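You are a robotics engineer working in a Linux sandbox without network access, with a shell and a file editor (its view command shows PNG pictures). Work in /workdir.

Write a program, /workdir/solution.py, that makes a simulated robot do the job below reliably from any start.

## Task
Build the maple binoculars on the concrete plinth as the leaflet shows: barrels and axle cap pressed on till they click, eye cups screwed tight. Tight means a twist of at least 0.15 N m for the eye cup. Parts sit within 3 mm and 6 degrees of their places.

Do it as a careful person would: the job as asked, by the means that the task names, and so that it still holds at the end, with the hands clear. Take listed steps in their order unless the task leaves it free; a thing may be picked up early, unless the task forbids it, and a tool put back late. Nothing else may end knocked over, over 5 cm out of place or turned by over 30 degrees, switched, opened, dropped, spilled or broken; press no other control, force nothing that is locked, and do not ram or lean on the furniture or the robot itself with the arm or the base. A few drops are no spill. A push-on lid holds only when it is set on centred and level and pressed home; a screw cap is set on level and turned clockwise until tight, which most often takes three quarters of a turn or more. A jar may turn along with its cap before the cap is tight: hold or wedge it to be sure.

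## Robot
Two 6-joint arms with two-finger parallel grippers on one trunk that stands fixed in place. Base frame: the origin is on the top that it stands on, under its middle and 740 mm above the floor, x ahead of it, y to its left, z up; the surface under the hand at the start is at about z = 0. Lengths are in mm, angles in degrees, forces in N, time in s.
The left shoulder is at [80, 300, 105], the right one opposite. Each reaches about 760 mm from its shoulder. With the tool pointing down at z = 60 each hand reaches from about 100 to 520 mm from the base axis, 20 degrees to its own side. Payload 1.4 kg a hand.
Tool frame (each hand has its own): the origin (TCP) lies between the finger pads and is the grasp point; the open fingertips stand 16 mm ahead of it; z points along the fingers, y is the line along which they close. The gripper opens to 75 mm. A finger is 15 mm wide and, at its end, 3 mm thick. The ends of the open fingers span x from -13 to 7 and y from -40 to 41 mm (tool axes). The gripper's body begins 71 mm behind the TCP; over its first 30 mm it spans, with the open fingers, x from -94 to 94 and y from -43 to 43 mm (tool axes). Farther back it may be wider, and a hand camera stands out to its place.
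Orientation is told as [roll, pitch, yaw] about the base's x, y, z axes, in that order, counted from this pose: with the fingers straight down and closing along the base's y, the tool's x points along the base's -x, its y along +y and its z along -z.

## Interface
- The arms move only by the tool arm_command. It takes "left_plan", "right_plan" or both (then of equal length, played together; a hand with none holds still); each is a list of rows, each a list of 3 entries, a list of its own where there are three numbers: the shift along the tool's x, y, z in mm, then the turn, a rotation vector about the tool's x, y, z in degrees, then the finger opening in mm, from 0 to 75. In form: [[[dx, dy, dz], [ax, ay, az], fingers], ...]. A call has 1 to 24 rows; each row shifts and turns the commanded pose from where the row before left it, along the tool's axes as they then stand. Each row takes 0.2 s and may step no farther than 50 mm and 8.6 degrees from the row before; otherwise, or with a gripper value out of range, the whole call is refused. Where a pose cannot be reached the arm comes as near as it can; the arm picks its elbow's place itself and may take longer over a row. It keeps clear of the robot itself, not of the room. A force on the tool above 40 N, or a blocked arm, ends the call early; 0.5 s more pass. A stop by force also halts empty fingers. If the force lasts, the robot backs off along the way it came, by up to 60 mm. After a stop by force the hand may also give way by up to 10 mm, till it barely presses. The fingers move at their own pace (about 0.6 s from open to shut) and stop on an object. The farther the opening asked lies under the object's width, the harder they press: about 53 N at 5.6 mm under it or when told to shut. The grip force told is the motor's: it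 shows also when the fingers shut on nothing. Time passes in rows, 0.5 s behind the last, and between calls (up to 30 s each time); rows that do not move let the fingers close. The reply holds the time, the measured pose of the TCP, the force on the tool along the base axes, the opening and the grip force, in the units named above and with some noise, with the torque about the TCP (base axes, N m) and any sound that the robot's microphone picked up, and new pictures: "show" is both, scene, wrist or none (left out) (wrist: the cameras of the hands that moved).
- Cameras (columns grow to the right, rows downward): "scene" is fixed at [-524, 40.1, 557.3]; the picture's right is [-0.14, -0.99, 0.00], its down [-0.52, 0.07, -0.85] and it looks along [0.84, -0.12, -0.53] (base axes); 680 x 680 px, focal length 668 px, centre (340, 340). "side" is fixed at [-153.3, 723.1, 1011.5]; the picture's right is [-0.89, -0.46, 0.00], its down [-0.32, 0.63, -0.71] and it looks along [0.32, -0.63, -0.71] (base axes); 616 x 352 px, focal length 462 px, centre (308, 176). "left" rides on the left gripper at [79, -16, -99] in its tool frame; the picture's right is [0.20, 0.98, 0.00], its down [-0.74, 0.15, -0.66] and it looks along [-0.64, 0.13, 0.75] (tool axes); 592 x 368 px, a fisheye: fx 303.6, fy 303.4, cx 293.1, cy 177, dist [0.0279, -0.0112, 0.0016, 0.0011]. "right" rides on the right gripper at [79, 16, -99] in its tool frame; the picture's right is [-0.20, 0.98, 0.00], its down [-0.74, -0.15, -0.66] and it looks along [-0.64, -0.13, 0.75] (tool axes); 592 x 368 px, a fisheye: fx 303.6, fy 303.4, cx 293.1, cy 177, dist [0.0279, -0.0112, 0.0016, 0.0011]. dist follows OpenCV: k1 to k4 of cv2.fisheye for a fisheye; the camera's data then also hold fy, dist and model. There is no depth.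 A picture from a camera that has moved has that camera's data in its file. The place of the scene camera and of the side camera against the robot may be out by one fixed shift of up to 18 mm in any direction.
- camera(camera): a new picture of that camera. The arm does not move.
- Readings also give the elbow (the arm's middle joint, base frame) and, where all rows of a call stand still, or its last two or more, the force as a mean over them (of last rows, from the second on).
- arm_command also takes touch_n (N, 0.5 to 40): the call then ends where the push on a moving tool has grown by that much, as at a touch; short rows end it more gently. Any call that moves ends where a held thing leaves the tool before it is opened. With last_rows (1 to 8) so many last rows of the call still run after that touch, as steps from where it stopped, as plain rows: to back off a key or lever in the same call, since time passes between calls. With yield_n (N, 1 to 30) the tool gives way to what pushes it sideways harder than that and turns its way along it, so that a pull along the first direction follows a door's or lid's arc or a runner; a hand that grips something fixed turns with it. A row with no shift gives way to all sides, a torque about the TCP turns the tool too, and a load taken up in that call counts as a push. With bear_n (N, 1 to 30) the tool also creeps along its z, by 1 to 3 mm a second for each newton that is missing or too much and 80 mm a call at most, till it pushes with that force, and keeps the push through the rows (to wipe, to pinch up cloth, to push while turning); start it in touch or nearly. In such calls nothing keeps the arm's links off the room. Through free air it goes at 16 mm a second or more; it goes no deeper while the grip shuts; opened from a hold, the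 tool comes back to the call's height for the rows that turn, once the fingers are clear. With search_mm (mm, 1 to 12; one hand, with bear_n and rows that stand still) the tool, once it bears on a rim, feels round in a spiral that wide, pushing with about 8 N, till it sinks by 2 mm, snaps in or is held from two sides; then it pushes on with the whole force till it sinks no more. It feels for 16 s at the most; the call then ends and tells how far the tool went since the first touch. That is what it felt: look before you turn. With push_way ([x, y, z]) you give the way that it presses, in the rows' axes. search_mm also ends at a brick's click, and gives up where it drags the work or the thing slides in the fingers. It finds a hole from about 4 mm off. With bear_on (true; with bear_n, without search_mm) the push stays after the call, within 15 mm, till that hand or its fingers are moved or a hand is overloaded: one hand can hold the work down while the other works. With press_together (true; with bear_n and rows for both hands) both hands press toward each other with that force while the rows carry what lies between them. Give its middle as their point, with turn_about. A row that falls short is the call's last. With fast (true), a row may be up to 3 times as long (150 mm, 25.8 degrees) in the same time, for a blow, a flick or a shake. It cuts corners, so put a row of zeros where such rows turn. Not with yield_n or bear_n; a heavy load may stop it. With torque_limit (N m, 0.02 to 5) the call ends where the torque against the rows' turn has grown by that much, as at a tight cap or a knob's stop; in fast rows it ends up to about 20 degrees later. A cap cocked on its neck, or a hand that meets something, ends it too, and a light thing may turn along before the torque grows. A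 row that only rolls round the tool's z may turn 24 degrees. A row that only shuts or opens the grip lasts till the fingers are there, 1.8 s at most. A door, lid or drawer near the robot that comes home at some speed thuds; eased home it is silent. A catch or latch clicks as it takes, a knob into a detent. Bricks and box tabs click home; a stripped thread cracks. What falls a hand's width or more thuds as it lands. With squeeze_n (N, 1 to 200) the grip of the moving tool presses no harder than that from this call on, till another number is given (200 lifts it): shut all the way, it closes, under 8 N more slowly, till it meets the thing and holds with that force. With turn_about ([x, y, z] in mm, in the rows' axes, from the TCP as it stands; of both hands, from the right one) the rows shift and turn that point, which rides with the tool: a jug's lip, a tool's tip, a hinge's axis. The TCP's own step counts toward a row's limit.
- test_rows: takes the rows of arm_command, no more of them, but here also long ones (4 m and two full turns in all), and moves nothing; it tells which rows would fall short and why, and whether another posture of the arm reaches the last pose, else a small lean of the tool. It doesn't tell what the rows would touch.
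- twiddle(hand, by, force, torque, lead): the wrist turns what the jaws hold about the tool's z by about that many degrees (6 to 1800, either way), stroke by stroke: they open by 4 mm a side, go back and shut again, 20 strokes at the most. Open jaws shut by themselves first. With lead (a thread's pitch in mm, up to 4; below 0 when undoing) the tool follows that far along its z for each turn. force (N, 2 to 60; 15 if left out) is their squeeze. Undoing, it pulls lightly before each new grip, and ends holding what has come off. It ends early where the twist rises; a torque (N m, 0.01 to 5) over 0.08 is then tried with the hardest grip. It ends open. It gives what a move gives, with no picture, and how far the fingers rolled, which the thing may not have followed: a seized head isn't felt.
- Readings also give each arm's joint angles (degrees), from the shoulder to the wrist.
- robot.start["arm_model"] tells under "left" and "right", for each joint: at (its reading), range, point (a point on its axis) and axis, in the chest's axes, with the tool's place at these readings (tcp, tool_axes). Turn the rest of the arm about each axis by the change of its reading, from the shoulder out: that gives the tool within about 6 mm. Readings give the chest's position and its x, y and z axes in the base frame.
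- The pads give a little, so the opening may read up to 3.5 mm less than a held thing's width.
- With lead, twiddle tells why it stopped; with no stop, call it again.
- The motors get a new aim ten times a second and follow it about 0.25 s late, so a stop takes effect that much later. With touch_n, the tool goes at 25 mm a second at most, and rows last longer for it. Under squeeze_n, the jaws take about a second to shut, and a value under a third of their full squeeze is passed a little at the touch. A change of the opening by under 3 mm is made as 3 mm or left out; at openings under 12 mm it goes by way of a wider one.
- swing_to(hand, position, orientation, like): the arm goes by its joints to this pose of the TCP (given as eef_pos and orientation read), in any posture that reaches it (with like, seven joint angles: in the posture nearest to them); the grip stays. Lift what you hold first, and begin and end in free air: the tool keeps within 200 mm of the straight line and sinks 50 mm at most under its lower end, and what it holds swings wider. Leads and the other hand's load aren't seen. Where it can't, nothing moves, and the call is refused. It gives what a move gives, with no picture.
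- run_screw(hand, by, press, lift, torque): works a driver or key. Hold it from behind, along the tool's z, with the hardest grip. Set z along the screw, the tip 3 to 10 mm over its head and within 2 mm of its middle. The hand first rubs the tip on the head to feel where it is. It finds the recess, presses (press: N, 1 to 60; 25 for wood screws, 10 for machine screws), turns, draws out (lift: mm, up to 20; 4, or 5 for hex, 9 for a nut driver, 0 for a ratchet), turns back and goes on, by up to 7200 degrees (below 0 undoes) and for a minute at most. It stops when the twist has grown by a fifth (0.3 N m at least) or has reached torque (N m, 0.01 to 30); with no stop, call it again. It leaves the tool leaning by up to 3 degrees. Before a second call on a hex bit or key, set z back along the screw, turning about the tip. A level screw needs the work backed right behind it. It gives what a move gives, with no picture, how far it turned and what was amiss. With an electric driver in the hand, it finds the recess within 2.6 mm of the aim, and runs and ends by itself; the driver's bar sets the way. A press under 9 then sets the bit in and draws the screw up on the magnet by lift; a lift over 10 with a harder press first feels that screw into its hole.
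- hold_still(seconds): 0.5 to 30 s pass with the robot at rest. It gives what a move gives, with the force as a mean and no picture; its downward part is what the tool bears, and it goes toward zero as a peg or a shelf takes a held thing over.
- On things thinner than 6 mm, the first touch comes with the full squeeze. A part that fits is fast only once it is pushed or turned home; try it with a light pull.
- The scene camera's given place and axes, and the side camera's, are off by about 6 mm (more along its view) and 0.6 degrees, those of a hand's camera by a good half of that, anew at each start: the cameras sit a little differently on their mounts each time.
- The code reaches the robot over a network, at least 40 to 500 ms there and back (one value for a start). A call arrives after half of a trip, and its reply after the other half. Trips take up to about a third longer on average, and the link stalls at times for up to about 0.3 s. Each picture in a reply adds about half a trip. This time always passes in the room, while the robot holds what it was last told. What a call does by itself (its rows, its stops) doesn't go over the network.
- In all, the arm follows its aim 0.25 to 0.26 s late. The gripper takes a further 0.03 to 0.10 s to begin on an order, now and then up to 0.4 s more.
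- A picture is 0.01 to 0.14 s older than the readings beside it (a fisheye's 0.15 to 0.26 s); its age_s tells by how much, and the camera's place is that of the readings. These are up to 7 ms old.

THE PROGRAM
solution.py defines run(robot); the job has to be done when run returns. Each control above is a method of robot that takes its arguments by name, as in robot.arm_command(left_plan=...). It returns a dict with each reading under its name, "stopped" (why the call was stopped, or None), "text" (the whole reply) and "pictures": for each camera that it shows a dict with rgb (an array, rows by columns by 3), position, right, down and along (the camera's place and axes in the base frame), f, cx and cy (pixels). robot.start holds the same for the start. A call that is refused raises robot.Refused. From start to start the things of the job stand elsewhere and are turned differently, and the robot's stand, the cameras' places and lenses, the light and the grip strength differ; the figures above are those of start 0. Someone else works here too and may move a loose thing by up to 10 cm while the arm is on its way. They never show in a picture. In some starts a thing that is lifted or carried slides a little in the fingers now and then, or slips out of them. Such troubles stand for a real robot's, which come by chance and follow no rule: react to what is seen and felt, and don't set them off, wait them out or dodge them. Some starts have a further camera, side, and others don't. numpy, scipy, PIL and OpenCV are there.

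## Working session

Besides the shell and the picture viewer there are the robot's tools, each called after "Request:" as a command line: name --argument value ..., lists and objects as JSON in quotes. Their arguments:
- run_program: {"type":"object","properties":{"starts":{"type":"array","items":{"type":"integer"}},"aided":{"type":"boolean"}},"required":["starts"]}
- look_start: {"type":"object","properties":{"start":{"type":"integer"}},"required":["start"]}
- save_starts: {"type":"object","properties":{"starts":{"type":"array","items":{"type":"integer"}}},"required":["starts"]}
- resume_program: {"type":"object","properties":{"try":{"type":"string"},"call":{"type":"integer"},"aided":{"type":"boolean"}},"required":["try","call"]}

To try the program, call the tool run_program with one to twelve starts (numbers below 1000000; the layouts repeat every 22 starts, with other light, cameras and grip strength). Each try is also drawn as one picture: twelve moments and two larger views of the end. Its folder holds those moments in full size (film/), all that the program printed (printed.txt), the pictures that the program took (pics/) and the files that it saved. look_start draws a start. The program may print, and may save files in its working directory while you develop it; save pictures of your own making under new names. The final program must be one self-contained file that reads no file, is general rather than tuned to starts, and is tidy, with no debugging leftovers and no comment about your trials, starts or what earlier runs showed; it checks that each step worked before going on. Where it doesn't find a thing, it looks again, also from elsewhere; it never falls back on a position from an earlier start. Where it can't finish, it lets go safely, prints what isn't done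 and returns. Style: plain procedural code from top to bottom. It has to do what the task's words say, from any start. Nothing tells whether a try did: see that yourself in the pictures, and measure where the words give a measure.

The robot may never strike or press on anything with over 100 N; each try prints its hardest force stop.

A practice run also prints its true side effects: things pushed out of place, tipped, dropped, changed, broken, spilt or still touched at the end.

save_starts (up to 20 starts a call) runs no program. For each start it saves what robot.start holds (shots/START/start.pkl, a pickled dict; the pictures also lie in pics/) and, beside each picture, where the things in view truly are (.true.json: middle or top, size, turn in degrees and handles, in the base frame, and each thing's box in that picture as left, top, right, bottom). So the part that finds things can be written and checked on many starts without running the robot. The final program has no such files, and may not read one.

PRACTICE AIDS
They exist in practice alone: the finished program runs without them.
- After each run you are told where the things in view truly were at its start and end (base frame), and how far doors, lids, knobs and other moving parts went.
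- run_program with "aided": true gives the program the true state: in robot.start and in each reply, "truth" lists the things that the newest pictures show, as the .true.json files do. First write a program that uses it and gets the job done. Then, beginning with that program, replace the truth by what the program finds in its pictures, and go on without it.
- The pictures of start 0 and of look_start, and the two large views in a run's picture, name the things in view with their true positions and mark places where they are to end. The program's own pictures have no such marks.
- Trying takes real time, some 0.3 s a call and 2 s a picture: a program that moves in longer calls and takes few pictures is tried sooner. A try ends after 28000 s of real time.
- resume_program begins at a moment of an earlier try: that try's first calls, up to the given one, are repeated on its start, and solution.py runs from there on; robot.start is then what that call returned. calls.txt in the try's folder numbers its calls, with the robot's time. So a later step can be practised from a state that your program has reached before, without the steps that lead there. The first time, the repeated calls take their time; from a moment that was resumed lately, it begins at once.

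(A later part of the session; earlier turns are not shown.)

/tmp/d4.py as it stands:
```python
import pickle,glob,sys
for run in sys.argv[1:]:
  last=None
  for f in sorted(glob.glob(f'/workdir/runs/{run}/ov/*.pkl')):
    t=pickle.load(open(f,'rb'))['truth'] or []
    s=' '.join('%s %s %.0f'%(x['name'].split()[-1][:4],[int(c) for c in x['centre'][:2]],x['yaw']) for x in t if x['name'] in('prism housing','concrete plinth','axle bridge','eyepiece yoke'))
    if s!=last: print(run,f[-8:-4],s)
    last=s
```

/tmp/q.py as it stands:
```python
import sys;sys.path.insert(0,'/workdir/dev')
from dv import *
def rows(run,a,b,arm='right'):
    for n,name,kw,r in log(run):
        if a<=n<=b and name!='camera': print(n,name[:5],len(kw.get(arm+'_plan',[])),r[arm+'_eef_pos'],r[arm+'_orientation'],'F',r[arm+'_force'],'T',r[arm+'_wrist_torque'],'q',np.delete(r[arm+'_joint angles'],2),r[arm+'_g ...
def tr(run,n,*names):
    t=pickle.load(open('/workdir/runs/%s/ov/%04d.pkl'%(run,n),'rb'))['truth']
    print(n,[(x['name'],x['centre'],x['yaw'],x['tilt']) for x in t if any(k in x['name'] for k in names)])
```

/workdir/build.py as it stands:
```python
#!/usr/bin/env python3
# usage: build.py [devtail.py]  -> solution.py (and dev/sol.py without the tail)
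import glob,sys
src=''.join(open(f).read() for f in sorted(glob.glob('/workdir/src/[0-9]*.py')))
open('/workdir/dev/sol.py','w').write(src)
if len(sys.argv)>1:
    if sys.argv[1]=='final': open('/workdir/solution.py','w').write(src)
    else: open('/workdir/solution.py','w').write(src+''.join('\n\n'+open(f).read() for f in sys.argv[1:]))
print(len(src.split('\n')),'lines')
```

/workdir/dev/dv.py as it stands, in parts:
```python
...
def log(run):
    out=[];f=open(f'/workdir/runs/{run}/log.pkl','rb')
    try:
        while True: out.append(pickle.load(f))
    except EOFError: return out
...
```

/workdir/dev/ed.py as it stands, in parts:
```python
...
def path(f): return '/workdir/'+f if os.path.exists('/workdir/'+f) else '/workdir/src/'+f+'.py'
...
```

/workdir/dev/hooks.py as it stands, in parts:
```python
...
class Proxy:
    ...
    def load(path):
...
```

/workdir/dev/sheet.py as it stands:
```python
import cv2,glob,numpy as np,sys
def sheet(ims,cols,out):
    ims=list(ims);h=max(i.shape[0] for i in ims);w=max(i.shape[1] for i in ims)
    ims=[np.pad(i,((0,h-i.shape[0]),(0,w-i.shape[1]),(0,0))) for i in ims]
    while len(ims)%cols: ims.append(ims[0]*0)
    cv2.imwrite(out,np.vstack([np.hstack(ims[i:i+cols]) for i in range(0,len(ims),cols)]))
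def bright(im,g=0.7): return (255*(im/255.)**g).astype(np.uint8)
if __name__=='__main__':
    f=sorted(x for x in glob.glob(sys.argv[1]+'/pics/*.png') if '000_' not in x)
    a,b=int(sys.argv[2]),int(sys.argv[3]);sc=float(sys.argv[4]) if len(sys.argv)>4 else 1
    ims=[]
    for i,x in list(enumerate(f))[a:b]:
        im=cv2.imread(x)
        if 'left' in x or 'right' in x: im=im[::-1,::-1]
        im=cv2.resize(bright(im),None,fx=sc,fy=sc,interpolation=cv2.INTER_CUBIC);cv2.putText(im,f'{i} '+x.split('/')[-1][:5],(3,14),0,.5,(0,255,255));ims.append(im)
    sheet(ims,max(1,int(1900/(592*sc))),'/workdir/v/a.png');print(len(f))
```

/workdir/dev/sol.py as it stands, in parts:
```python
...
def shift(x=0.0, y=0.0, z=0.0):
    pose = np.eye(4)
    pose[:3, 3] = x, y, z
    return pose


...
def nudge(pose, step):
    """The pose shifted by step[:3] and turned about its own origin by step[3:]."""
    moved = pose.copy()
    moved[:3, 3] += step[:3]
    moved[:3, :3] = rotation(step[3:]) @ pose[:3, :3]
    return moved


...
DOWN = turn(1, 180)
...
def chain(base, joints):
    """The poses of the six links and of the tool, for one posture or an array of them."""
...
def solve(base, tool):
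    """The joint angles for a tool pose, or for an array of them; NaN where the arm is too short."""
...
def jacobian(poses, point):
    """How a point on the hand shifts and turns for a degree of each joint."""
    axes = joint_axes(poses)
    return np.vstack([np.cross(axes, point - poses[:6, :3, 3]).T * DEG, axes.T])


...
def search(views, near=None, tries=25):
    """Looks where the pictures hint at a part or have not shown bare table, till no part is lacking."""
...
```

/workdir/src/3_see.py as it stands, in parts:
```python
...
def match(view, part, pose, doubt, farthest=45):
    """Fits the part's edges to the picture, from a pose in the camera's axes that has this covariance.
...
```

```bash
cd /workdir; ./build.py >/dev/null; cat > /tmp/drift.py <<'E'
import sys;sys.path.insert(0,'/workdir/dev')
from dv import *
import sol as S
from scipy.spatial.transform import Rotation as Ro
def run(r,name,verbose=False):
    base=S.shift(60,-300 if name=='right' else 300);sent=None;out=[]
    for n,call,kw,rep in log(r):
        if call=='swing_to' and kw['hand']==name:
            sent=S.shift(*kw['position']);sent[:3,:3]=Ro.from_euler('xyz',kw['orientation'],degrees=True).as_matrix()@S.DOWN[:3,:3];out.append((n,'anchor'));continue
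        if call!='arm_command' or name+'_plan' not in kw or sent is None: continue
        for row in kw[name+'_plan']: sent=sent@S.nudge(np.eye(4),np.ravel(row[:2]))
        if rep['stopped']: sent=None;continue
        q=np.delete(rep[name+'_joint angles'],2)-[0,0,0,0,90,0];q[[0,4,5]]*=-np.sign(base[1,3])
        aim=S.solve(base,sent);P=S.chain(base,q);J=S.jacobian(P,P[6][:3,3])
        w=np.r_[np.array(rep[name+'_force'])/S.DEG/1000,rep[name+'_wrist_torque']]
        st=-(J.T@w)/S.STIFFNESS
        d=st-(aim-q)
        out.append((n,q,d,J@d,len(kw[name+'_plan'])))
    return out
if __name__=='__main__':
  for name in('right','left'):
    o=run(sys.argv[1],name);buf=[]
    for e in o:
        if e[1:]==('anchor',) if len(e)==2 else False: print(name,e);continue
        buf.append(e)
        if len(buf)==14: print(name,buf[0][0],buf[-1][0],'q',np.median([b[1] for b in buf],0).round(),'d',np.median([b[2] for b in buf],0),'pose',np.median([b[3] for b in buf],0));buf=[]
E
python3 /tmp/drift.py 033_start29
```

```text
right (1, 'anchor')
right 2 87 q [ 14. -21. 109.  70.   9.  37.] d [-0.04  0.03  0.04  0.46  0.54 -0.32] pose [-2.42 -2.5  -0.9  -0.72  0.67 -0.01]
right 89 561 q [ 20.  16.  94.  54. -11. -30.] d [0.1  0.33 0.22 2.2  0.04 0.44] pose [-8.28 -1.94 -4.01 -0.76  2.45 -0.18]
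right 563 579 q [55. 39. 44. 50. -5. -3.] d [ 0.07  0.75  0.24  3.69 -0.38  0.07] pose [ -9.13  -9.22 -17.81  -3.61   2.94   0.28]
right 580 600 q [55. 35. 51. 45. -4. -2.] d [ 0.2   1.43  1.7  11.62 -0.53  0.2 ] pose [-26.57 -31.28 -55.97 -11.77   9.13   0.54]
right (606, 'anchor')
right 601 620 q [55. 32. 56. 40. -4. -3.] d [ 0.09  0.77  0.27  5.69 -0.54  0.13] pose [-14.4  -11.11 -24.96  -5.12   4.44   0.33]
right 622 638 q [55. 32. 57. 39. -4. -3.] d [ 0.09  0.57  0.02  4.24 -0.4  -0.  ] pose [ -9.25  -8.5  -18.63  -3.83   3.22   0.38]
right 640 723 q [ -8.  13. 118.  31. -44. -58.] d [ 0.1   0.12  0.03 -0.64 -0.01 -0.04] pose [ 1.93  0.59 -0.09  0.11 -0.55  0.04]
right 725 742 q [56. 41. 40. 48. 10. 11.] d [ 0.02  1.17  1.69  9.76  0.   -0.34] pose [-16.36 -27.04 -52.03 -10.86   6.93   0.12]
right 743 762 q [56. 38. 45. 44. 10. 10.] d [-0.08  1.1   0.69  5.12  0.11 -0.29] pose [ -9.11 -14.31 -30.21  -5.77   3.74  -0.09]
right 763 783 q [56. 37. 48. 41. 11. 10.] d [-0.21  0.8   0.5   5.6   0.44 -0.19] pose [ -8.91 -12.47 -29.78  -5.81   3.92  -0.51]
right 785 805 q [56. 36. 49. 41. 11. 10.] d [ 0.09  0.66  0.34  3.71 -0.22 -0.02] pose [ -7.89  -7.31 -19.84  -3.91   2.69   0.27]
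right 807 827 q [56. 36. 49. 40. 11.  9.] d [-0.02  0.41  0.22  3.5   0.04 -0.09] pose [ -4.77 -10.43 -15.88  -3.65   2.06   0.11]
right 829 849 q [56. 36. 50. 39. 11. 10.] d [-0.11  0.81  0.56  5.46  0.07 -0.19] pose [ -5.8  -14.62 -28.96  -6.07   3.5   -0.13]
right 851 870 q [56. 35. 53. 37. 12. 12.] d [-0.25  1.24  1.36  9.88  0.38 -0.39] pose [-13.12 -26.5  -51.19 -10.53   6.51  -0.31]
right 872 891 q [56. 35. 53. 35. 12. 10.] d [-0.04  0.72  0.47  4.52  0.02 -0.22] pose [ -5.18 -10.22 -24.82  -4.83   2.83  -0.01]
right 893 912 q [56. 34. 54. 36. 12. 11.] d [-0.18  0.88  0.79  6.57  0.32 -0.38] pose [ -6.88 -17.91 -35.    -7.48   3.98  -0.27]
right 914 934 q [56. 34. 54. 35. 12. 10.] d [-0.13  0.6   0.29  3.64  0.23 -0.1 ] pose [ -2.62 -11.07 -19.49  -4.05   2.26  -0.27]
left (3, 'anchor')
left 4 38 q [-36.   0. 103.  71.  -4. -40.] d [ 0.07  0.09  0.14  0.23  0.32 -0.11] pose [-0.33  1.1   0.21  0.49 -0.05  0.14]
left 39 56 q [ 89.  20. 108.  51.  25. -76.] d [-0.03  0.05  0.11  1.04 -0.51  0.17] pose [-1.41  0.62 -1.54  0.4   0.4  -0.07]
left 57 75 q [ 48.  14. 117.  37.   9. -45.] d [ 0.01  0.31  0.11  1.03 -0.03  0.22] pose [-3.59 -1.62 -2.18 -0.81  1.12  0.08]
left 76 116 q [  1.  -4. 114.  52.   8.  30.] d [ 0.    0.05  0.16 -0.79  0.31  0.  ] pose [ 1.34 -0.97 -0.62 -0.32 -0.28  0.01]
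left 118 136 q [-50.  10. 112.  50.  -4.  -9.] d [ 0.02 -0.14 -0.07 -1.29 -0.47  0.04] pose [ 4.82 -2.51  0.7  -0.62 -1.28  0.04]
left 138 158 q [-19.  29.  82.  58.   2.   9.] d [ 0.02 -0.    0.17  0.38 -0.12  0.12] pose [ 0.08  2.16 -0.52  0.47 -0.16 -0.09]
left 159 179 q [-24.   6. 108.  55.  -3.  -4.] d [ 0.08  0.    0.42  0.84 -0.03 -0.01] pose [-4.59  3.96 -1.86  0.93  0.96 -0.01]
left 181 201 q [-29.   7. 100.  62.   6.  26.] d [ 0.04  0.09  0.09 -0.03 -0.27  0.24] pose [ 1.09  1.54 -0.26  0.31 -0.26 -0.12]
left 202 220 q [ 68.  -1. 104.  57.  -4.  -3.] d [ 0.07  0.49  0.31  2.61 -0.46  0.07] pose [-3.34 -4.52 -5.61 -1.37  0.93  0.1 ]
left 222 240 q [-23.  -4. 110.  54.  -3.  -4.] d [-0.01 -0.14  0.07 -0.2  -0.13 -0.06] pose [ 0.66  0.57  0.33 -0.01 -0.28  0.09]
left 241 258 q [ 39.   1. 111.  52.  -4.  -4.] d [ 0.03  0.14 -0.02  0.85 -0.13 -0.  ] pose [-3.81 -1.86 -0.43 -0.49  1.06  0.07]
left 260 276 q [-18.  19.  84.  58.   7.  15.] d [-0.03 -0.01 -0.18 -0.78  0.06  0.06] pose [ 3.71 -3.4   0.98 -0.8  -0.93 -0.13]
left 278 297 q [ 6. 33. 85. 63. 23. 81.] d [ 0.19  0.01 -0.35 -1.95 -0.09  0.31] pose [ 8.35  3.16  1.12  0.49 -1.92 -0.12]
left 299 318 q [ -2.   2. 103.  59.  -7. -19.] d [-0.07  0.13  0.05  0.73 -0.08 -0.1 ] pose [-2.39 -0.08 -1.33  0.05  0.9   0.02]
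left 320 338 q [-24.   7.  89.  67.  -6. -15.] d [ 0.    0.12 -0.24 -0.44 -0.1   0.1 ] pose [ 2.48 -0.49  0.93  0.14 -0.51  0.06]
left 339 357 q [-12.  18.  71.  72.  29.  51.] d [-0.    0.08  0.18  0.04 -0.42  0.22] pose [-0.19 -0.42 -1.56  0.12 -0.12  0.03]
left 359 378 q [-40.  17.  84.  63.  -7. -14.] d [ 0.08  0.26  0.25  0.4  -0.03  0.08] pose [-3.58  0.88 -3.12  0.29  0.78 -0.01]
left 380 401 q [-22.  12.  73.  77.  -7. -12.] d [ 0.07  0.18  0.23  2.28 -0.29  0.09] pose [-9.01  4.39 -3.05  1.11  2.31  0.04]
left 402 420 q [ 0. 23. 79. 64. -5. -7.] d [-0.02  0.31  0.18  0.83 -0.22  0.11] pose [-2.68 -4.18 -3.51 -0.95  1.1  -0.2 ]
left 422 443 q [-21.  10.  79.  69.  -2.  -4.] d [-0.12  0.12 -0.03 -0.32  0.26 -0.06] pose [-0.1  -1.45 -1.82 -0.24  0.35 -0.05]
left 444 466 q [-20.  -0.  95.  47.  -3.  -1.] d [-0.    0.11  0.08  0.16 -0.01  0.07] pose [-0.47  0.42 -1.57  0.13  0.27 -0.03]
left 467 488 q [-20.  -1.  95.  47.  -3.  -1.] d [-0.01  0.24  0.33  1.18  0.12 -0.07] pose [-4.83  2.28 -6.71  0.6   1.81 -0.07]
left 490 509 q [-20.  -1.  95.  48.  -3.  -2.] d [-0.09  0.17  0.01  0.49  0.02  0.01] pose [-2.1  -0.79 -2.    0.02  0.76 -0.08]
left 511 531 q [-21.  -1.  95.  47.  -3.  -1.] d [-0.08  0.27  0.32  1.68  0.28 -0.08] pose [-6.83  1.35 -7.09  0.65  2.14 -0.14]
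left 533 552 q [-20.  -1.  95.  48.  -3.  -1.] d [-0.04  0.16  0.18  1.21  0.15 -0.1 ] pose [-5.42  1.12 -4.7   0.42  1.59 -0.08]
left 554 656 q [20. 56. 48. 44.  2.  4.] d [ 0.15  0.21 -1.47 -1.27 -0.14 -0.27] pose [ 8.3   2.61  5.51  0.75 -1.81  0.45]
left 657 674 q [25. 54. 55. 42. 26. 32.] d [ 0.33  0.2  -0.68 -1.44 -0.63  0.25] pose [ 8.49  9.51  5.38  1.9  -1.97  0.61]
left 676 695 q [-28. -12. 102.  54. -19. -19.] d [ 0.2   0.31  0.12  0.95 -0.76 -0.  ] pose [-2.01  5.29 -3.68  1.36  0.84  0.58]
left 697 961 q [-29. -12. 102.  54. -19. -19.] d [ 0.29  0.1  -0.34 -1.03 -0.53 -0.11] pose [ 6.96 -1.64 -2.3  -0.36 -0.92  0.69]
left 962 977 q [-62.  33.  89.  76.   7. -30.] d [ 0.85 -0.2  -1.36 -3.92 -0.61 -0.3 ] pose [ 16.82 -17.48  -4.18  -4.48  -3.18   0.96]
left 978 993 q [-57.  28.  98.  67.  20. -22.] d [ 0.87  0.16 -1.09 -2.32 -0.48 -0.24] pose [12.74 -9.26 -2.67 -2.35 -2.16  0.98]
left 994 1009 q [-51.  32.  98.  68.  34. -10.] d [ 0.55  1.07 -0.66  2.58 -0.31 -0.1 ] pose [0.37 6.9  0.69 2.87 1.31 0.45]
left 1010 1025 q [-62.  33.  89.  76.   8. -30.] d [ 0.83  0.17 -0.97 -1.74 -0.71 -0.2 ] pose [11.56 -6.72 -2.67 -1.71 -2.03  0.79]
left 1026 1041 q [-55.  40.  85.  80.  23. -17.] d [ 0.89  0.36 -1.01 -0.63 -0.14 -0.44] pose [ 8.22 -4.01 -0.94 -0.88 -0.88  1.16]
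```

```bash
cd /workdir; cat > /tmp/a.py <<'E'
import sys;sys.path.insert(0,'/tmp')
from drift import *
for name,a,b in(('left',548,680),('right',561,575),('left',700,962)):
  for e in run('033_start29',name):
    if a<=e[0]<=b and len(e)>2: print(name,e[0],e[4],e[1].round(1),e[2])
for n,c,kw,r in log('033_start29'):
    if n in(641,643,): print(r['text'][:1500]);print(kw)
E
python3 /tmp/a.py
```

```text
left 549 6 [-20.6   0.5  94.5  48.1  -3.1  -1.1] [-0.03  0.13  0.09  2.04 -0.3  -0.14]
left 550 14 [-20.3  -2.1 105.2  38.   -2.5  -1.4] [ 0.08  0.43  0.29  3.75  0.65 -0.21]
left 551 2 [-20.2  -2.1 105.2  38.   -2.5  -1.4] [-0.01  0.5   0.52  2.27  0.06 -0.07]
left 552 8 [-20.3  -5.2  97.1  48.6  -2.5  -1.5] [-0.19  0.19  0.03  1.67  0.57  0.17]
left 554 15 [ -0.2 -21.  111.5  86.7  -1.1  -0.4] [ 0.14 -0.14  0.01 -1.75 -1.01 -0.21]
left 642 24 [19.9 46.8 44.6 58.7  2.2  4.6] [  0.03  -2.38  -3.   -17.66  -1.46  -0.15]
left 643 6 [20.4 48.  44.2 57.   2.   4.7] [ 0.36  0.11  0.26  2.39 -0.45 -0.33]
left 645 12 [20.3 55.3 48.6 45.2  1.9  4.5] [ 0.44  0.92  0.71  6.85 -0.31 -0.62]
left 647 6 [20.1 56.8 47.2 44.6  1.8  4.5] [  0.19  -0.92  -3.32 -12.72   0.07  -0.03]
left 648 4 [20.2 56.5 47.8 44.3  2.3  4.5] [ 0.45 -0.21 -1.28 -2.93 -0.84 -0.2 ]
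left 649 4 [20.3 56.4 48.1 44.1  2.3  4.5] [-0.4   0.65 -1.06  0.63  0.94 -0.8 ]
left 650 4 [20.3 56.4 48.  44.2  2.3  4.5] [-0.17  0.69 -1.5  -0.79  0.21 -0.55]
left 651 4 [20.3 56.4 48.1 44.2  2.3  4.5] [-0.    0.28 -1.43  0.59 -0.11 -0.42]
left 652 4 [20.3 56.4 48.2 44.1  2.3  4.5] [-0.02  0.46 -1.3   0.18  0.08 -0.65]
left 653 4 [20.3 56.4 48.1 44.2  2.3  4.6] [-0.05  0.39 -1.5  -0.71  0.02 -0.21]
left 654 4 [20.3 56.5 47.9 44.3  2.3  4.8] [ 0.39  0.79 -1.86 -3.48 -0.97 -0.12]
left 655 4 [20.3 56.4 48.  44.2  2.4  4.7] [ 0.2   0.14 -1.68 -3.06 -0.12 -0.41]
left 656 4 [20.3 56.4 48.1 44.2  2.4  4.8] [ 0.15 -0.01 -2.07 -4.55 -0.16 -0.07]
left 657 4 [20.3 56.3 48.3 44.1  2.4  4.7] [ 0.05  0.32 -1.33 -0.99  0.13 -0.4 ]
left 658 11 [20.9 48.1 44.5 54.7  2.8  4.7] [ 0.71  0.07 -0.74  0.12 -0.73  0.11]
left 659 10 [27.7 45.3 52.3 50.8 27.1 33.6] [ 0.12  0.23 -0.06  3.63  0.73 -1.19]
left 661 12 [25.5 53.1 55.8 39.1 25.9 31.5] [-0.15  0.78 -0.68  3.53  1.12 -1.14]
left 663 6 [25.2 54.1 55.7 37.8 25.6 31.5] [ 0.73 -0.33 -2.16 -9.16 -1.    0.34]
left 664 4 [25.3 54.2 55.1 38.9 25.6 31.5] [  0.49  -0.53  -2.34 -10.65  -1.31   0.7 ]
left 665 3 [25.1 54.3 55.  39.3 25.6 31.7] [  0.82  -1.35  -2.09 -11.01  -1.45   0.82]
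left 666 5 [25.  54.6 55.7 39.2 25.6 32.3] [ 0.4  -0.4  -0.69 -5.67 -0.2   0.59]
left 667 4 [25.  54.6 54.8 39.3 25.6 32.3] [ 0.56 -0.74 -1.32 -6.29 -0.94  0.76]
left 668 2 [25.  54.6 54.8 39.3 25.6 32.3] [ 0.26  0.24 -0.62 -3.48 -0.53  0.26]
left 670 12 [24.9 58.6 28.5 60.5 25.5 31.5] [-0.3   3.11 -0.62 17.26  0.97 -2.34]
left 671 24 [-24.5  -5.9  91.9  55.4 -16.3 -14.2] [0.45 1.97 0.41 8.82 1.98 0.78]
left 672 7 [-28.3 -10.4  96.9  55.4 -19.3 -18.2] [ 0.26  0.29 -0.29 -1.9  -0.82  0.25]
left 674 5 [-28.4 -11.1  99.6  55.1 -19.3 -18.2] [ 0.24  0.16 -0.21  1.45 -1.18  0.14]
left 676 6 [-28.5 -11.6 102.4  52.8 -19.3 -18.2] [ 0.13  0.44  0.25  0.21 -0.63  0.11]
left 677 3 [-28.5 -11.6 102.4  53.3 -19.3 -18.2] [ 0.28  0.21  0.08  1.93 -1.37  0.29]
left 678 3 [-28.5 -11.9 102.5  53.3 -19.1 -18.2] [ 0.47  0.31  0.57  2.41 -1.42  0.04]
left 680 3 [-28.6 -11.6 102.5  53.3 -19.1 -18.2] [ 0.19  0.62  0.84  2.85 -0.52 -0.08]
right 561 2 [ 20.1  43.4  75.3  22.1 -26.6 -29.4] [ 0.32  1.08  1.03  8.57 -0.87  0.75]
right 563 13 [ 19.9  40.6  57.4  42.8 -26.9 -29.5] [ 0.1   0.14  0.31  0.69 -0.54  0.13]
right 564 20 [54.8 42.4 31.6 57.7 -5.8 -4.1] [  0.08  -1.2   -2.78 -15.48   0.92  -0.46]
right 566 5 [54.4 40.4 38.1 54.3 -6.1 -3.7] [-0.19  1.42  0.77 11.74  0.17  0.07]
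right 568 5 [54.8 39.5 42.1 52.  -5.8 -3.8] [ 0.23 -0.16  0.17 -1.29 -0.28 -0.09]
right 569 3 [54.8 39.  43.1 51.3 -5.  -2.9] [-0.02  1.21  0.64  7.84 -0.17 -0.04]
right 570 4 [54.8 38.9 42.7 51.3 -5.  -2.9] [ 0.39  1.98  1.06 11.9  -1.27  0.42]
right 571 3 [54.8 39.  43.2 50.9 -5.  -2.9] [ 0.06  2.01  1.   14.27 -0.41  0.18]
right 572 3 [54.8 38.7 45.  49.6 -5.  -2.9] [-0.29  1.12  1.48  8.37  0.33 -0.27]
right 573 4 [54.9 38.7 44.9 49.7 -5.  -2.9] [ 0.26  0.18 -0.33 -2.26 -0.55 -0.01]
right 574 4 [54.9 38.7 44.8 49.8 -4.6 -2.3] [-0.45  0.39  0.16  2.7   0.56  0.08]
right 575 4 [54.9 38.7 44.7 49.8 -4.7 -2.3] [ 0.02  0.11 -0.64 -3.38 -0.43  0.28]
left 700 3 [-28.5 -11.8 102.4  53.6 -19.1 -19.3] [-0.03 -0.01 -0.06  0.02  0.09 -0.41]
left 701 3 [-28.5 -11.7 102.4  53.7 -19.1 -19.3] [ 0.2   0.13  0.09  0.83 -0.9   0.03]
left 702 6 [-28.5 -10.5 102.3  53.8 -19.2 -19.3] [ 0.47  0.12  0.17  1.07 -1.86  0.39]
left 703 15 [-28.6 -13.3 112.7  44.1 -19.1 -18.5] [ 0.13  0.03 -0.65 -3.2  -0.18 -0.11]
left 704 2 [-28.6 -13.3 112.8  44.  -19.1 -18.5] [-0.    0.09 -0.01 -0.62 -0.22  0.22]
left 705 7 [-29.9 -14.6 105.2  52.5 -20.7 -19.9] [ 0.38  0.56  0.18  0.84 -1.05  0.23]
left 707 16 [ -0.6 -21.  111.5  85.9  -1.5  -0.2] [-0.31 -0.18  0.   -3.03  0.26 -1.11]
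left 955 24 [-60.8  24.7  79.7  86.    8.  -30.2] [ 1.23 -1.2  -1.48 -9.88  0.81 -0.85]
left 956 3 [-60.6  24.6  79.7  86.1   7.8 -30.2] [ 0.65  0.57 -0.61  1.46 -0.76  0.09]
left 958 12 [-61.8  33.4  87.2  77.8   7.2 -30.2] [ 1.06  0.39 -0.99 -1.52 -0.24 -0.41]
left 960 7 [-62.1  33.3  88.5  76.    7.2 -30.5] [ 0.8   0.33 -0.81 -1.44 -1.2  -0.07]
left 961 4 [-62.   33.4  89.   76.    7.3 -30.5] [ 1.01 -0.2  -1.12 -3.71 -0.84 -0.11]
left 962 4 [-62.   33.4  89.   76.    7.4 -30.5] [ 0.93 -0.26 -1.43 -7.11 -0.37 -0.74]
clock: 1027.3
left_eef_pos: [198.4, 302.2, 168.0]
left_orientation: [1.1, -2.7, -0.1]
left_force: [-0.2, 0.4, -0.3]
left_wrist_torque: [0.01, -0.04, 0.03]
left_gripper_width: 36.0
left_grip_force: 0.1
left_joint angles: [0.4, -21.0, 0.0, 111.3, 87.0, 91.1, 0.2]
left_elbow: [-14.1, 300.2, 352.0]
right_eef_pos: [219.5, -298.6, 167.3]
right_orientation: [-0.3, -7.5, -1.8]
right_force: [1.1, -0.4, 1.3]
right_wrist_torque: [-0.02, 0.03, 0.01]
right_gripper_width: 26.6
right_grip_force: 0.0
right_joint angles: [0.5, -20.7, 0.0, 110.9, 82.3, 90.6, 2.3]
right_elbow: [-12.8, -300.9, 351.9]
right joints allow a turn about the tool's z of: [130.0, -130.0]
chest position: [-0.1, -0.1, 105.1]
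chest axes: [[1.0, 0.0, 0.0], [0.0, 1.0, 0.0], [0.0, 0.0, 1.0]]
stops so far: 1
{'right_plan': [[[0.0, -0.0, -0.0], [0.0, -0.0, -0.0], 26.3], [[-9.8, 4.6, -0.9], [-1.21, -1.64, -1.6], 26.3]]}
clock: 1034.7
left_eef_pos: [575.2, 489.0, 102.8]
left_orientation: [0.7, -30.8, 15.0]
left_force: [2.3, 0.6, 0.0]
left_wrist_torque: [-0.06, 0.06, -0.02]
left_gripper_width: 42.0
left_grip_force: 0.1
left_joint angles: [-20.4, 48.0, 0.0, 44.2, 57.0, 88.0, -4.7]
left_elbow: [263.0, 375.1, 282.0]
right_eef_pos: [219.5, -298.5, 167.3]
right_orientation: [-0.3, -7.5, -1.8]
right_force: [1.1, 0.2, 1.5]
right_wrist_torque: [-0.02, -0.02, 0.01]
right_gripper_width: 26.6
right_grip_force: 0.1
right_joint angles: [0.5, -20.8, 0.0, 110.9, 82.3, 90.6, 2.3]
right_elbow: [-14.0, -301.1, 351.9]
left joints allow a turn about the tool's z of: [110.0, -120.0]
chest position: [-0.1, -0.1, 105.1]
chest axes: [[1.0, 0.0, 0.0], [0.0, 1.0, 0.0], [0.0, 0.0, 1.0]]
stops so far: 1
{'left_plan': [[[-2.5, 3.8, 5.7], [-0.17, -0.45, -0.18], 42.2], [[-1.4, 2.3, 3.4], [-0.11, -0.26, -0.11], 42.2], [[-0.4, 0.8, 1.1], [-0.04, -0.09, -0.06], 42.2], [[-0.0, 0.0, 0.0], [-0.0, -0.0, 0.0], 42.2], [[-0.0, 0.0, 0.0], [-0.0, -0.0, 0.0], 42.2], [[2.5, -4.1, -13.6], [-0.94, 0.73, -0.46], 42.2]]}
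```

```bash
cd /workdir; grep -h "PRINT" runs/02[5-9]*/log.txt runs/03*/log.txt | sed 's/^\[[0-9]*\] *//' | sort | uniq -c | sort -rn | head -40; grep -l "slipped" runs/*/log.txt; python3 /tmp/d4.py 033_start25 033_start32 | tail -42 | cut -c1-170
```

```text
     15 PRINT Trying again: the lens is not where it was.
     12 PRINT Trying again: the right arm was stopped on its way.
     10 PRINT Trying again: the barrel does not go on.
     10 PRINT Trying again: not found: barrel.
      7 PRINT dev budget
      7 PRINT Trying again: the axle cap is out of reach.
      7 PRINT Stopping: too many tries have failed.
      6 PRINT Trying again: the hand does not get round the short eyepiece.
      6 PRINT The binoculars are built.
      3 PRINT Trying again: the left arm was stopped on its way.
      3 PRINT Trying again: the grip on the eye cup has failed.
      3 PRINT Not done: all steps.
      2 PRINT Trying again: the lens hood is not where it was.
      2 PRINT Trying again: the hand does not get round the lens.
      2 PRINT Trying again: the barrel is not where it was.
      2 PRINT Trying again: not found: lens.
      1 PRINT eturn shift(x, y, form.lying[1]) @ turn(2, yaw) @ turn(1, form.lying[0])
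      1 PRINT Trying again: the short eyepiece does not go on.
      1 PRINT Trying again: the prism housing does not go on.
      1 PRINT Trying again: the lens hood does not go on.
      1 PRINT Trying again: the hand does not get round the prism housing.
      1 PRINT Trying again: the hand does not get round the long eyepiece.
      1 PRINT Trying again: the hand does not get round the focus ring.
      1 PRINT Trying again: the hand does not get round the bridge.
      1 PRINT Trying again: the hand does not get round the barrel.
      1 PRINT Trying again: the barrel has slipped out.
      1 PRINT Trying again: it found no way there; nothing moved.
      1 PRINT Stopping: not found: long eyepiece.
      1 PRINT Stopping: not found: lens hood.
      1 PRINT Stopping: not found: bridge, prism housing, dioptre ring, axle cap, short eyepiece, eye cup.
      1 PRINT Not done: short eyepiece, eye cup, eye cup.
      1 PRINT Not done: barrel, bridge, prism housing, prism housing, yoke, focus ring, dioptre ring, axle cap, long eyepiece, short eyepiece, eye cup, eye cup.
      1 PRINT Not done: barrel, barrel, bridge, prism housing, prism housing, yoke, focus ring, dioptre ring, axle cap, long eyepiece, short eyepiece, eye cup, eye cup.
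runs/028_start9/log.txt
033_start32 0297 plin [317, -218] -94 brid [317, -218] -94 yoke [470, -4] -97 hous [100, -48] -85 hous [407, -371] -65
033_start32 0302 plin [317, -218] -94 brid [317, -217] -93 yoke [470, -4] -97 hous [100, -48] -85 hous [407, -371] -65
033_start32 0305 plin [317, -218] -94 brid [318, -217] -93 yoke [470, -4] -97 hous [100, -48] -85 hous [407, -371] -65
033_start32 0307 plin [317, -218] -94 brid [317, -218] -94 yoke [470, -4] -97 hous [100, -48] -85 hous [407, -371] -65
033_start32 0324 plin [317, -218] -94 brid [317, -218] -94 yoke [470, -4] -97 hous [100, -48] -85 hous [407, -372] -65
033_start32 0328 plin [317, -218] -94 brid [317, -218] -94 yoke [470, -4] -97 hous [100, -48] -85 hous [315, -175] 84
033_start32 0330 plin [317, -218] -94 brid [317, -218] -94 yoke [470, -4] -97 hous [100, -48] -85 hous [318, -172] 86
033_start32 0332 plin [317, -218] -94 brid [317, -218] -94 yoke [470, -4] -97 hous [100, -48] -85 hous [321, -173] 86
033_start32 0335 plin [317, -218] -94 brid [317, -218] -94 yoke [470, -4] -97 hous [100, -48] -85 hous [320, -171] 86
033_start32 0338 plin [317, -218] -94 brid [317, -218] -94 yoke [470, -4] -97 hous [100, -48] -85 hous [320, -172] 86
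033_start32 0353 plin [317, -218] -94 brid [317, -218] -94 yoke [470, -4] -97 hous [101, -49] -85 hous [320, -172] 86
033_start32 0357 plin [317, -218] -94 brid [317, -218] -94 yoke [470, -4] -97 hous [310, -265] -94 hous [320, -172] 86
033_start32 0359 plin [317, -218] -94 brid [317, -218] -94 yoke [470, -4] -97 hous [312, -263] -94 hous [320, -172] 86
033_start32 0365 plin [317, -218] -94 brid [317, -218] -94 yoke [470, -4] -97 hous [315, -265] -94 hous [320, -172] 86
033_start32 0368 plin [317, -218] -94 brid [317, -218] -94 yoke [470, -4] -97 hous [314, -264] -94 hous [320, -172] 86
033_start32 0394 plin [317, -218] -94 brid [317, -218] -94 yoke [315, -218] -95 hous [314, -264] -94 hous [320, -172] 86
033_start32 0396 plin [317, -218] -94 brid [317, -218] -94 yoke [317, -218] -94 hous [314, -264] -94 hous [320, -172] 86
033_start32 0399 plin [317, -218] -94 brid [317, -218] -94 yoke [318, -217] -93 hous [314, -264] -94 hous [320, -172] 86
033_start32 0402 plin [317, -218] -94 brid [317, -218] -94 yoke [317, -218] -93 hous [314, -264] -94 hous [320, -172] 86
033_start32 0437 plin [317, -218] -94 brid [317, -218] -94 yoke [317, -218] -93 hous [315, -264] -94 hous [320, -172] 86
033_start32 0464 plin [317, -218] -94 brid [317, -218] -94 yoke [318, -218] -93 hous [315, -264] -93 hous [320, -172] 86
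033_start32 0491 plin [317, -218] -94 brid [317, -218] -94 yoke [318, -218] -93 hous [315, -264] -94 hous [321, -172] 86
033_start32 0517 plin [317, -218] -94 brid [317, -218] -94 yoke [318, -218] -93 hous [315, -264] -94 hous [321, -173] 86
033_start32 0578 plin [317, -218] -94 brid [317, -218] -94 yoke [318, -218] -93 hous [315, -263] -94 hous [321, -172] 86
033_start32 0589 plin [317, -218] -94 brid [317, -218] -94 yoke [318, -218] -94 hous [314, -263] -94 hous [321, -172] 84
033_start32 0596 plin [317, -218] -94 brid [317, -218] -94 yoke [318, -218] -94 hous [314, -263] -94 hous [321, -172] 83
033_start32 0603 plin [317, -218] -94 brid [317, -218] -94 yoke [317, -218] -94 hous [314, -263] -94 hous [321, -172] 83
033_start32 0617 plin [317, -218] -94 brid [317, -218] -94 yoke [317, -218] -94 hous [314, -263] -94 hous [321, -172] 82
033_start32 0636 plin [317, -218] -94 brid [317, -218] -94 yoke [317, -218] -94 hous [314, -264] -94 hous [321, -172] 82
033_start32 0659 plin [317, -218] -94 brid [317, -218] -94 yoke [317, -218] -94 hous [314, -264] -94 hous [321, -173] 82
033_start32 0676 plin [317, -218] -94 brid [317, -218] -94 yoke [318, -218] -93 hous [314, -264] -95 hous [321, -172] 82
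033_start32 0703 plin [317, -218] -94 brid [317, -218] -95 yoke [317, -219] -93 hous [314, -264] -95 hous [321, -173] 82
033_start32 0715 plin [317, -218] -94 brid [317, -218] -95 yoke [318, -219] -93 hous [313, -264] -97 hous [321, -173] 82
033_start32 0720 plin [317, -218] -94 brid [317, -218] -95 yoke [318, -219] -93 hous [313, -264] -98 hous [321, -173] 82
033_start32 0726 plin [317, -218] -94 brid [317, -219] -94 yoke [318, -219] -93 hous [313, -264] -98 hous [321, -173] 82
033_start32 0733 plin [317, -218] -94 brid [318, -219] -94 yoke [318, -219] -93 hous [313, -264] -98 hous [321, -173] 82
033_start32 0750 plin [317, -218] -94 brid [317, -219] -94 yoke [318, -219] -93 hous [313, -264] -98 hous [321, -173] 82
033_start32 0763 plin [317, -218] -94 brid [317, -219] -94 yoke [318, -219] -93 hous [313, -265] -98 hous [321, -173] 82
033_start32 0776 plin [317, -218] -94 brid [318, -219] -94 yoke [318, -219] -93 hous [314, -265] -98 hous [321, -173] 82
033_start32 0783 plin [317, -218] -94 brid [317, -219] -94 yoke [318, -219] -93 hous [314, -265] -98 hous [321, -173] 82
033_start32 0789 plin [317, -218] -94 brid [318, -219] -94 yoke [318, -219] -93 hous [314, -265] -98 hous [321, -173] 82
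033_start32 0806 plin [317, -218] -94 brid [317, -219] -93 yoke [318, -219] -92 hous [314, -265] -97 hous [320, -173] 84
```

```bash
cd /workdir; for r in 25 32 37 39; do grep -v "stops so far" runs/033_start$r/log.txt | grep -n "turn_through -> True" -B3 | grep "turn_through" | cut -c1-200; done; cat > /tmp/a.py <<'E'
exec(open('/tmp/q.py').read())
import re
for run in ('033_start25','033_start32','033_start37','033_start39'):
  L=[int(re.match(r'\[(\d+)',l)[1]) for l in open(f'/workdir/runs/{run}/log.txt') if 'turn_through -> True' in l]
  pics=sorted(int(f[-8:-4]) for f in glob.glob(f'/workdir/runs/{run}/ov/*.pkl'))
  for n in L:
    arm=[k for m,c,kw,r in log(run) if m==n for k in kw if 'plan' in k][0][:-5]
    print(run,n);
    for m,name,kw,r in log(run):
        if n-2<=m<=n+3 and name!='camera': print('  ',m,name[:5],len(kw.get(arm+'_plan',[])),r[arm+'_orientation'],'T',r[arm+'_wrist_torque'])
    for p in (max(p for p in pics if p<n),min(p for p in pics if p>n)):
        t=pickle.load(open('/workdir/runs/%s/ov/%04d.pkl'%(run,p),'rb'))['truth']
        print('  ',p,[(x['name'][-4:],x['centre'][2],x['yaw']) for x in t if any(k in x['name'] for k in('cup','housing','plinth','yoke'))])
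E
python3 /tmp/a.py; tail -30 runs/033_start32/printed.txt; ls runs/033_start32
```

```text
545:[752]   turn_through -> True Tz [-0.13, 0.28, 0.35, 0.43, 0.46, 0.49] w 29.2 grip 60.5 z 0.37
623:[899]   turn_through -> True Tz [-0.12, 0.31, 0.39, 0.44, 0.5] w 29.2 grip 59.9 z -0.00
506:[672]   turn_through -> True Tz [-0.04, 0.38, 0.43, 0.51] w 29.4 grip 57.9 z 0.32
580:[802]   turn_through -> True Tz [-0.26, 0.27, 0.35, 0.39, 0.39, 0.45] w 27.4 grip 52.5 z 0.33
714:[962]   turn_through -> True Tz [-0.05, 0.31, 0.38, 0.48, 0.49] w 28.4 grip 58.4 z -0.20
787:[1100]   turn_through -> True Tz [-0.18, 0.35, 0.44, 0.44, 0.58] w 29.2 grip 58.1 z -0.35
532:[703]   turn_through -> True Tz [-0.08, 0.31, 0.36, 0.44, 0.48] w 29.4 grip 51.6 z -0.36
610:[840]   turn_through -> True Tz [-0.03, 0.26, 0.33, 0.39, 0.41, 0.48] w 29.4 grip 51.3 z 0.15
033_start25 752
   750 arm_c 2 [0.1, -27.7, -14.8] T [0.13, -0.09, 0.43]
   751 arm_c 2 [-0.2, -27.7, -19.2] T [0.16, -0.08, 0.46]
   752 arm_c 2 [-0.7, -27.9, -23.6] T [0.15, -0.04, 0.49]
   753 arm_c 6 [-0.5, -27.9, -18.8] T [-0.02, -0.01, -0.05]
   754 arm_c 2 [-0.5, -27.9, -18.8] T [-0.01, -0.02, 0.01]
   755 arm_c 6 [-0.7, -27.9, -18.6] T [0.0, -0.05, 0.05]
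   741 [('inth', 16.0, 122.0), ('yoke', 148.0, -58.0), ('sing', 149.0, 123.0), ('sing', 149.0, -62.0), (' cup', 188.0, -30.0)]
   756 [('inth', 16.0, 122.0), ('yoke', 148.0, -58.0), ('sing', 149.0, 121.0), ('sing', 149.0, -62.0), (' cup', 188.0, -104.0)]
033_start25 899
   897 arm_c 2 [0.2, -27.5, 0.3] T [0.03, -0.16, 0.39]
   898 arm_c 2 [-0.1, -27.4, -4.4] T [-0.05, -0.14, 0.44]
   899 arm_c 2 [-0.4, -27.9, -8.8] T [-0.02, -0.13, 0.5]
   900 arm_c 6 [-0.3, -27.6, -4.2] T [0.06, 0.03, -0.04]
   901 arm_c 2 [-0.4, -27.6, -4.2] T [0.0, -0.05, -0.01]
   902 arm_c 6 [-0.4, -27.4, -4.1] T [0.04, -0.01, 0.02]
   891 [('inth', 16.0, 122.0), ('yoke', 148.0, -58.0), ('sing', 149.0, 117.0), ('sing', 149.0, -61.0), (' cup', 188.0, -103.0)]
   903 [('inth', 16.0, 122.0), ('yoke', 148.0, -56.0), ('sing', 149.0, 118.0), ('sing', 149.0, -60.0), (' cup', 188.0, -102.0)]
033_start32 672
   670 arm_c 2 [-1.9, -28.6, -2.7] T [-0.04, -0.08, 0.38]
   671 arm_c 2 [-2.1, -28.6, -7.3] T [-0.05, -0.07, 0.43]
   672 arm_c 2 [-2.6, -28.7, -11.9] T [-0.03, -0.04, 0.51]
   673 arm_c 6 [-2.5, -28.8, -7.0] T [0.01, -0.04, -0.08]
   674 arm_c 2 [-2.5, -28.8, -7.1] T [-0.02, 0.04, -0.04]
   675 arm_c 6 [-2.5, -29.1, -7.4] T [0.01, -0.06, -0.04]
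   666 [('inth', 16.0, -94.0), ('yoke', 148.0, -94.0), ('sing', 149.0, -94.0), ('sing', 149.0, 82.0), (' cup', 188.0, 65.0)]
   676 [('inth', 16.0, -94.0), ('yoke', 148.0, -93.0), ('sing', 149.0, -95.0), ('sing', 149.0, 82.0), (' cup', 188.0, -13.0)]
033_start32 802
   800 arm_c 2 [-1.7, -28.5, -23.3] T [0.12, -0.14, 0.39]
   801 arm_c 2 [-2.0, -28.6, -28.2] T [0.18, -0.11, 0.39]
   802 arm_c 2 [-2.1, -28.7, -32.7] T [0.21, -0.08, 0.45]
   803 arm_c 6 [-1.9, -28.9, -28.1] T [-0.04, 0.01, -0.05]
   804 arm_c 2 [-1.9, -28.9, -28.1] T [-0.01, 0.04, -0.01]
   805 arm_c 6 [-1.7, -29.3, -28.6] T [0.0, -0.03, 0.0]
   794 [('inth', 16.0, -94.0), ('yoke', 148.0, -93.0), ('sing', 149.0, -98.0), ('sing', 149.0, 82.0), (' cup', 188.0, -13.0)]
   806 [('inth', 16.0, -94.0), ('yoke', 147.0, -92.0), ('sing', 149.0, -97.0), ('sing', 149.0, 84.0), (' cup', 188.0, -11.0)]
033_start37 962
   960 arm_c 2 [-2.8, -28.0, 73.8] T [-0.14, 0.2, 0.38]
   961 arm_c 2 [-2.7, -28.2, 69.2] T [-0.09, 0.13, 0.48]
   962 arm_c 2 [-2.3, -28.5, 64.4] T [-0.2, 0.09, 0.49]
   963 arm_c 6 [-2.5, -28.2, 69.5] T [0.06, -0.01, -0.07]
   964 arm_c 2 [-2.5, -28.2, 69.4] T [-0.03, -0.03, -0.05]
   965 arm_c 6 [-2.7, -28.2, 69.5] T [0.0, -0.02, -0.03]
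   954 [('inth', 16.0, -44.0), ('yoke', 148.0, 135.0), ('sing', 149.0, 131.0), ('sing', 149.0, -45.0), (' cup', 9.0, 123.0)]
   966 [('inth', 16.0, -44.0), ('yoke', 148.0, 135.0), ('sing', 149.0, 131.0), ('sing', 149.0, -44.0), (' cup', 9.0, 123.0)]
033_start37 1100
   1098 arm_c 2 [-2.9, -28.1, 58.4] T [0.0, 0.22, 0.44]
   1099 arm_c 2 [-2.6, -28.4, 53.8] T [-0.01, 0.3, 0.44]
   1100 arm_c 2 [-2.4, -28.4, 49.1] T [0.0, 0.31, 0.58]
   1101 arm_c 6 [-2.5, -28.3, 54.0] T [0.08, -0.09, -0.03]
   1102 arm_c 2 [-2.5, -28.3, 53.9] T [-0.02, 0.0, 0.0]
   1103 arm_c 6 [-2.5, -28.1, 54.0] T [0.0, -0.02, -0.03]
   1092 [('inth', 16.0, -44.0), ('yoke', 147.0, 136.0), ('sing', 149.0, 132.0), ('sing', 149.0, -49.0), (' cup', 188.0, -134.0)]
   1104 [('inth', 16.0, -44.0), ('yoke', 147.0, 137.0), ('sing', 149.0, 133.0), ('sing', 149.0, -48.0), (' cup', 188.0, -167.0)]
033_start39 703
   701 arm_c 2 [0.4, -25.0, -14.5] T [0.1, -0.14, 0.36]
   702 arm_c 2 [0.5, -25.0, -19.2] T [-0.02, -0.15, 0.44]
   703 arm_c 2 [0.6, -25.3, -24.1] T [-0.02, -0.16, 0.48]
   704 arm_c 6 [0.5, -25.5, -18.8] T [0.06, 0.02, 0.05]
   705 arm_c 2 [0.5, -25.5, -18.8] T [-0.04, 0.06, 0.05]
   706 arm_c 6 [0.7, -25.4, -18.8] T [0.07, -0.01, 0.0]
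   696 [('inth', 16.0, -48.0), ('yoke', 148.0, -48.0), ('sing', 149.0, -48.0), ('sing', 149.0, 128.0), (' cup', 188.0, -162.0)]
   707 [('inth', 16.0, -48.0), ('yoke', 148.0, -48.0), ('sing', 149.0, -47.0), ('sing', 149.0, 128.0), (' cup', 188.0, 122.0)]
033_start39 840
   838 arm_c 2 [0.7, -30.3, -19.6] T [0.17, -0.02, 0.39]
   839 arm_c 2 [0.4, -30.2, -24.1] T [0.11, 0.03, 0.41]
   840 arm_c 2 [0.3, -30.3, -29.1] T [0.08, 0.02, 0.48]
   841 arm_c 7 [0.7, -30.7, -24.6] T [0.01, -0.06, -0.03]
   842 arm_c 2 [0.7, -30.7, -24.6] T [0.03, 0.0, 0.02]
   843 arm_c 6 [0.8, -30.9, -24.8] T [0.03, -0.05, 0.02]
   830 [('inth', 16.0, -48.0), ('yoke', 148.0, -47.0), ('sing', 149.0, -52.0), ('sing', 149.0, 129.0), (' cup', 188.0, 122.0)]
   844 [('inth', 16.0, -48.0), ('yoke', 147.0, -46.0), ('sing', 149.0, -51.0), ('sing', 149.0, 129.0), (' cup', 188.0, 123.0)]
808 The binoculars are built.
calls 808 looks 220 real 2270 cpu 42 []
calls.txt
film
film.png
inch.pkl
log.pkl
log.txt
ov
pics
printed.txt
solution.py
st
```

```bash
cd /workdir; for f in runs/033_*; do echo "${f: -2}: $(grep -v "stops so far" $f/log.txt | grep "PRINT\|reach\|REFUSED" | cut -c1-110 | sed 's/PRINT Trying again://' | head -8 | tr '\n' ' ' | tr -s ' ')"; done; cat > /tmp/a.py <<'E'
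exec(open('/tmp/q.py').read())
for run,ns in(('033_start31',(179,)),('033_start37',(173,178))):
  for n,c,kw,r in log(run):
    if n in ns:
        print(n,list(kw),[l for l in r['text'].split('\n') if 'reach' in l or 'body' in l]);a=list(kw)[0][:-5];print(r[a+'_eef_pos'],r[a+'_orientation'],r[a+'_joint angles'],len(kw[a+'_plan']))
import re
for f in sorted(glob.glob('/workdir/runs/033_*/log.txt')):
    L=open(f).read().split('\n');L=[l for l in L if 'stops so far' not in l]
    for i,l in enumerate(L):
        m=re.search(r' pick (\w+) ([a-z ]+?)(\d+) at',l)
        if m:
            looks=[x for x in L[i+1:i+4] if ' look ' in x]
            if len(looks)>=2:
                k=re.search(r' %s%s:(\d+)'%(m[2].split()[-1][:3],m[3]),looks[1])
                if not k or int(k[1])<72: print(f[-10:-8],looks[1][:8],m[2],k and k[1],end=' | ')
E
python3 /tmp/a.py
```

```text
22: [86] PRINT Stopping: not found: long eyepiece. [89] PRINT Not done: all steps. 
25: [905] PRINT The binoculars are built. 
29: [657] the hand does not get round the long eyepiece. [942] the short eyepiece does not go on. [970] the hand does not get round the short eyepiece. [986] the hand does not get round the short eyepiece. [1002] the hand does not get round the short eyepiece. [1018] the hand does not get round the short eyepiece. [1034] the hand does not get round the short eyepiece. [1050] the hand does not get round the short eyepiece. 
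30: [585] the prism housing does not go on. [587] PRINT eturn shift(x, y, form.lying[1]) @ turn(2, yaw) @ turn(1, form.lying[0]) 
31:  !! #179 right hand out of reach, approached as far as the arm can: row 7 (row 7: the arm would meet the ro [179] the right arm was stopped on its way. #180 swing_to REFUSED it found no way there; nothing moved [180] it found no way there; nothing moved. [197] the hand does not get round the lens. [853] the barrel does not go on. [880] the hand does not get round the barrel. [1892] PRINT The binoculars are built. 
32: [808] PRINT The binoculars are built. 
33: [773] the barrel does not go on. [786] the barrel is not where it was. [837] not found: barrel. [888] not found: barrel. [939] not found: barrel. [990] not found: barrel. [1041] not found: barrel. [1041] PRINT Stopping: too many tries have failed. 
35: [520] the barrel does not go on. [533] the barrel is not where it was. [584] not found: barrel. [635] not found: barrel. [686] not found: barrel. [737] not found: barrel. [788] not found: barrel. [788] PRINT Stopping: too many tries have failed. 
36: [83] PRINT Stopping: not found: lens hood. [85] PRINT Not done: all steps. 
37:  !! #173 right hand out of reach, approached as far as the arm can: row 9 (row 9: the arm would meet the ro [173] the right arm was stopped on its way. !! #178 right hand out of reach, approached as far as the arm can: row 5 (row 5: the arm would meet the ro [178] the right arm was stopped on its way. [1106] PRINT The binoculars are built. 
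38: [99] PRINT Stopping: not found: bridge, prism housing, dioptre ring, axle cap, short eyepiece, eye cup. [101] PRINT Not done: all steps. 
39: [846] PRINT The binoculars are built. 
179 ['right_plan'] ["right hand out of reach, approached as far as the arm can: row 7 (row 7: the arm would meet the robot's body; short by 9.0 mm and 0.0 degrees)"]
[184.5, -288.5, 62.2] [-0.7, -9.2, 76.4] [12.7, -34.1, 0.0, 141.6, 67.8, 82.1, -63.4] 12
173 ['right_plan'] ["right hand out of reach, approached as far as the arm can: row 9 (row 9: the arm would meet the robot's body; short by 7.0 mm and 0.0 degrees)"]
[107.1, 179.8, 80.8] [-3.5, -38.7, 108.6] [81.8, 23.1, 0.0, 92.3, 27.8, 76.9, -21.2] 15
178 ['right_plan'] ["right hand out of reach, approached as far as the arm can: row 5 (row 5: the arm would meet the robot's body; short by 5.0 mm and 0.0 degrees)"]
[97.1, 176.0, 90.0] [-0.8, -39.3, 77.2] [87.3, 20.7, 0.0, 94.0, 26.5, 97.2, 7.9] 12
30 [287]    prism housing None | 33 [103]    prism housing None | 
```

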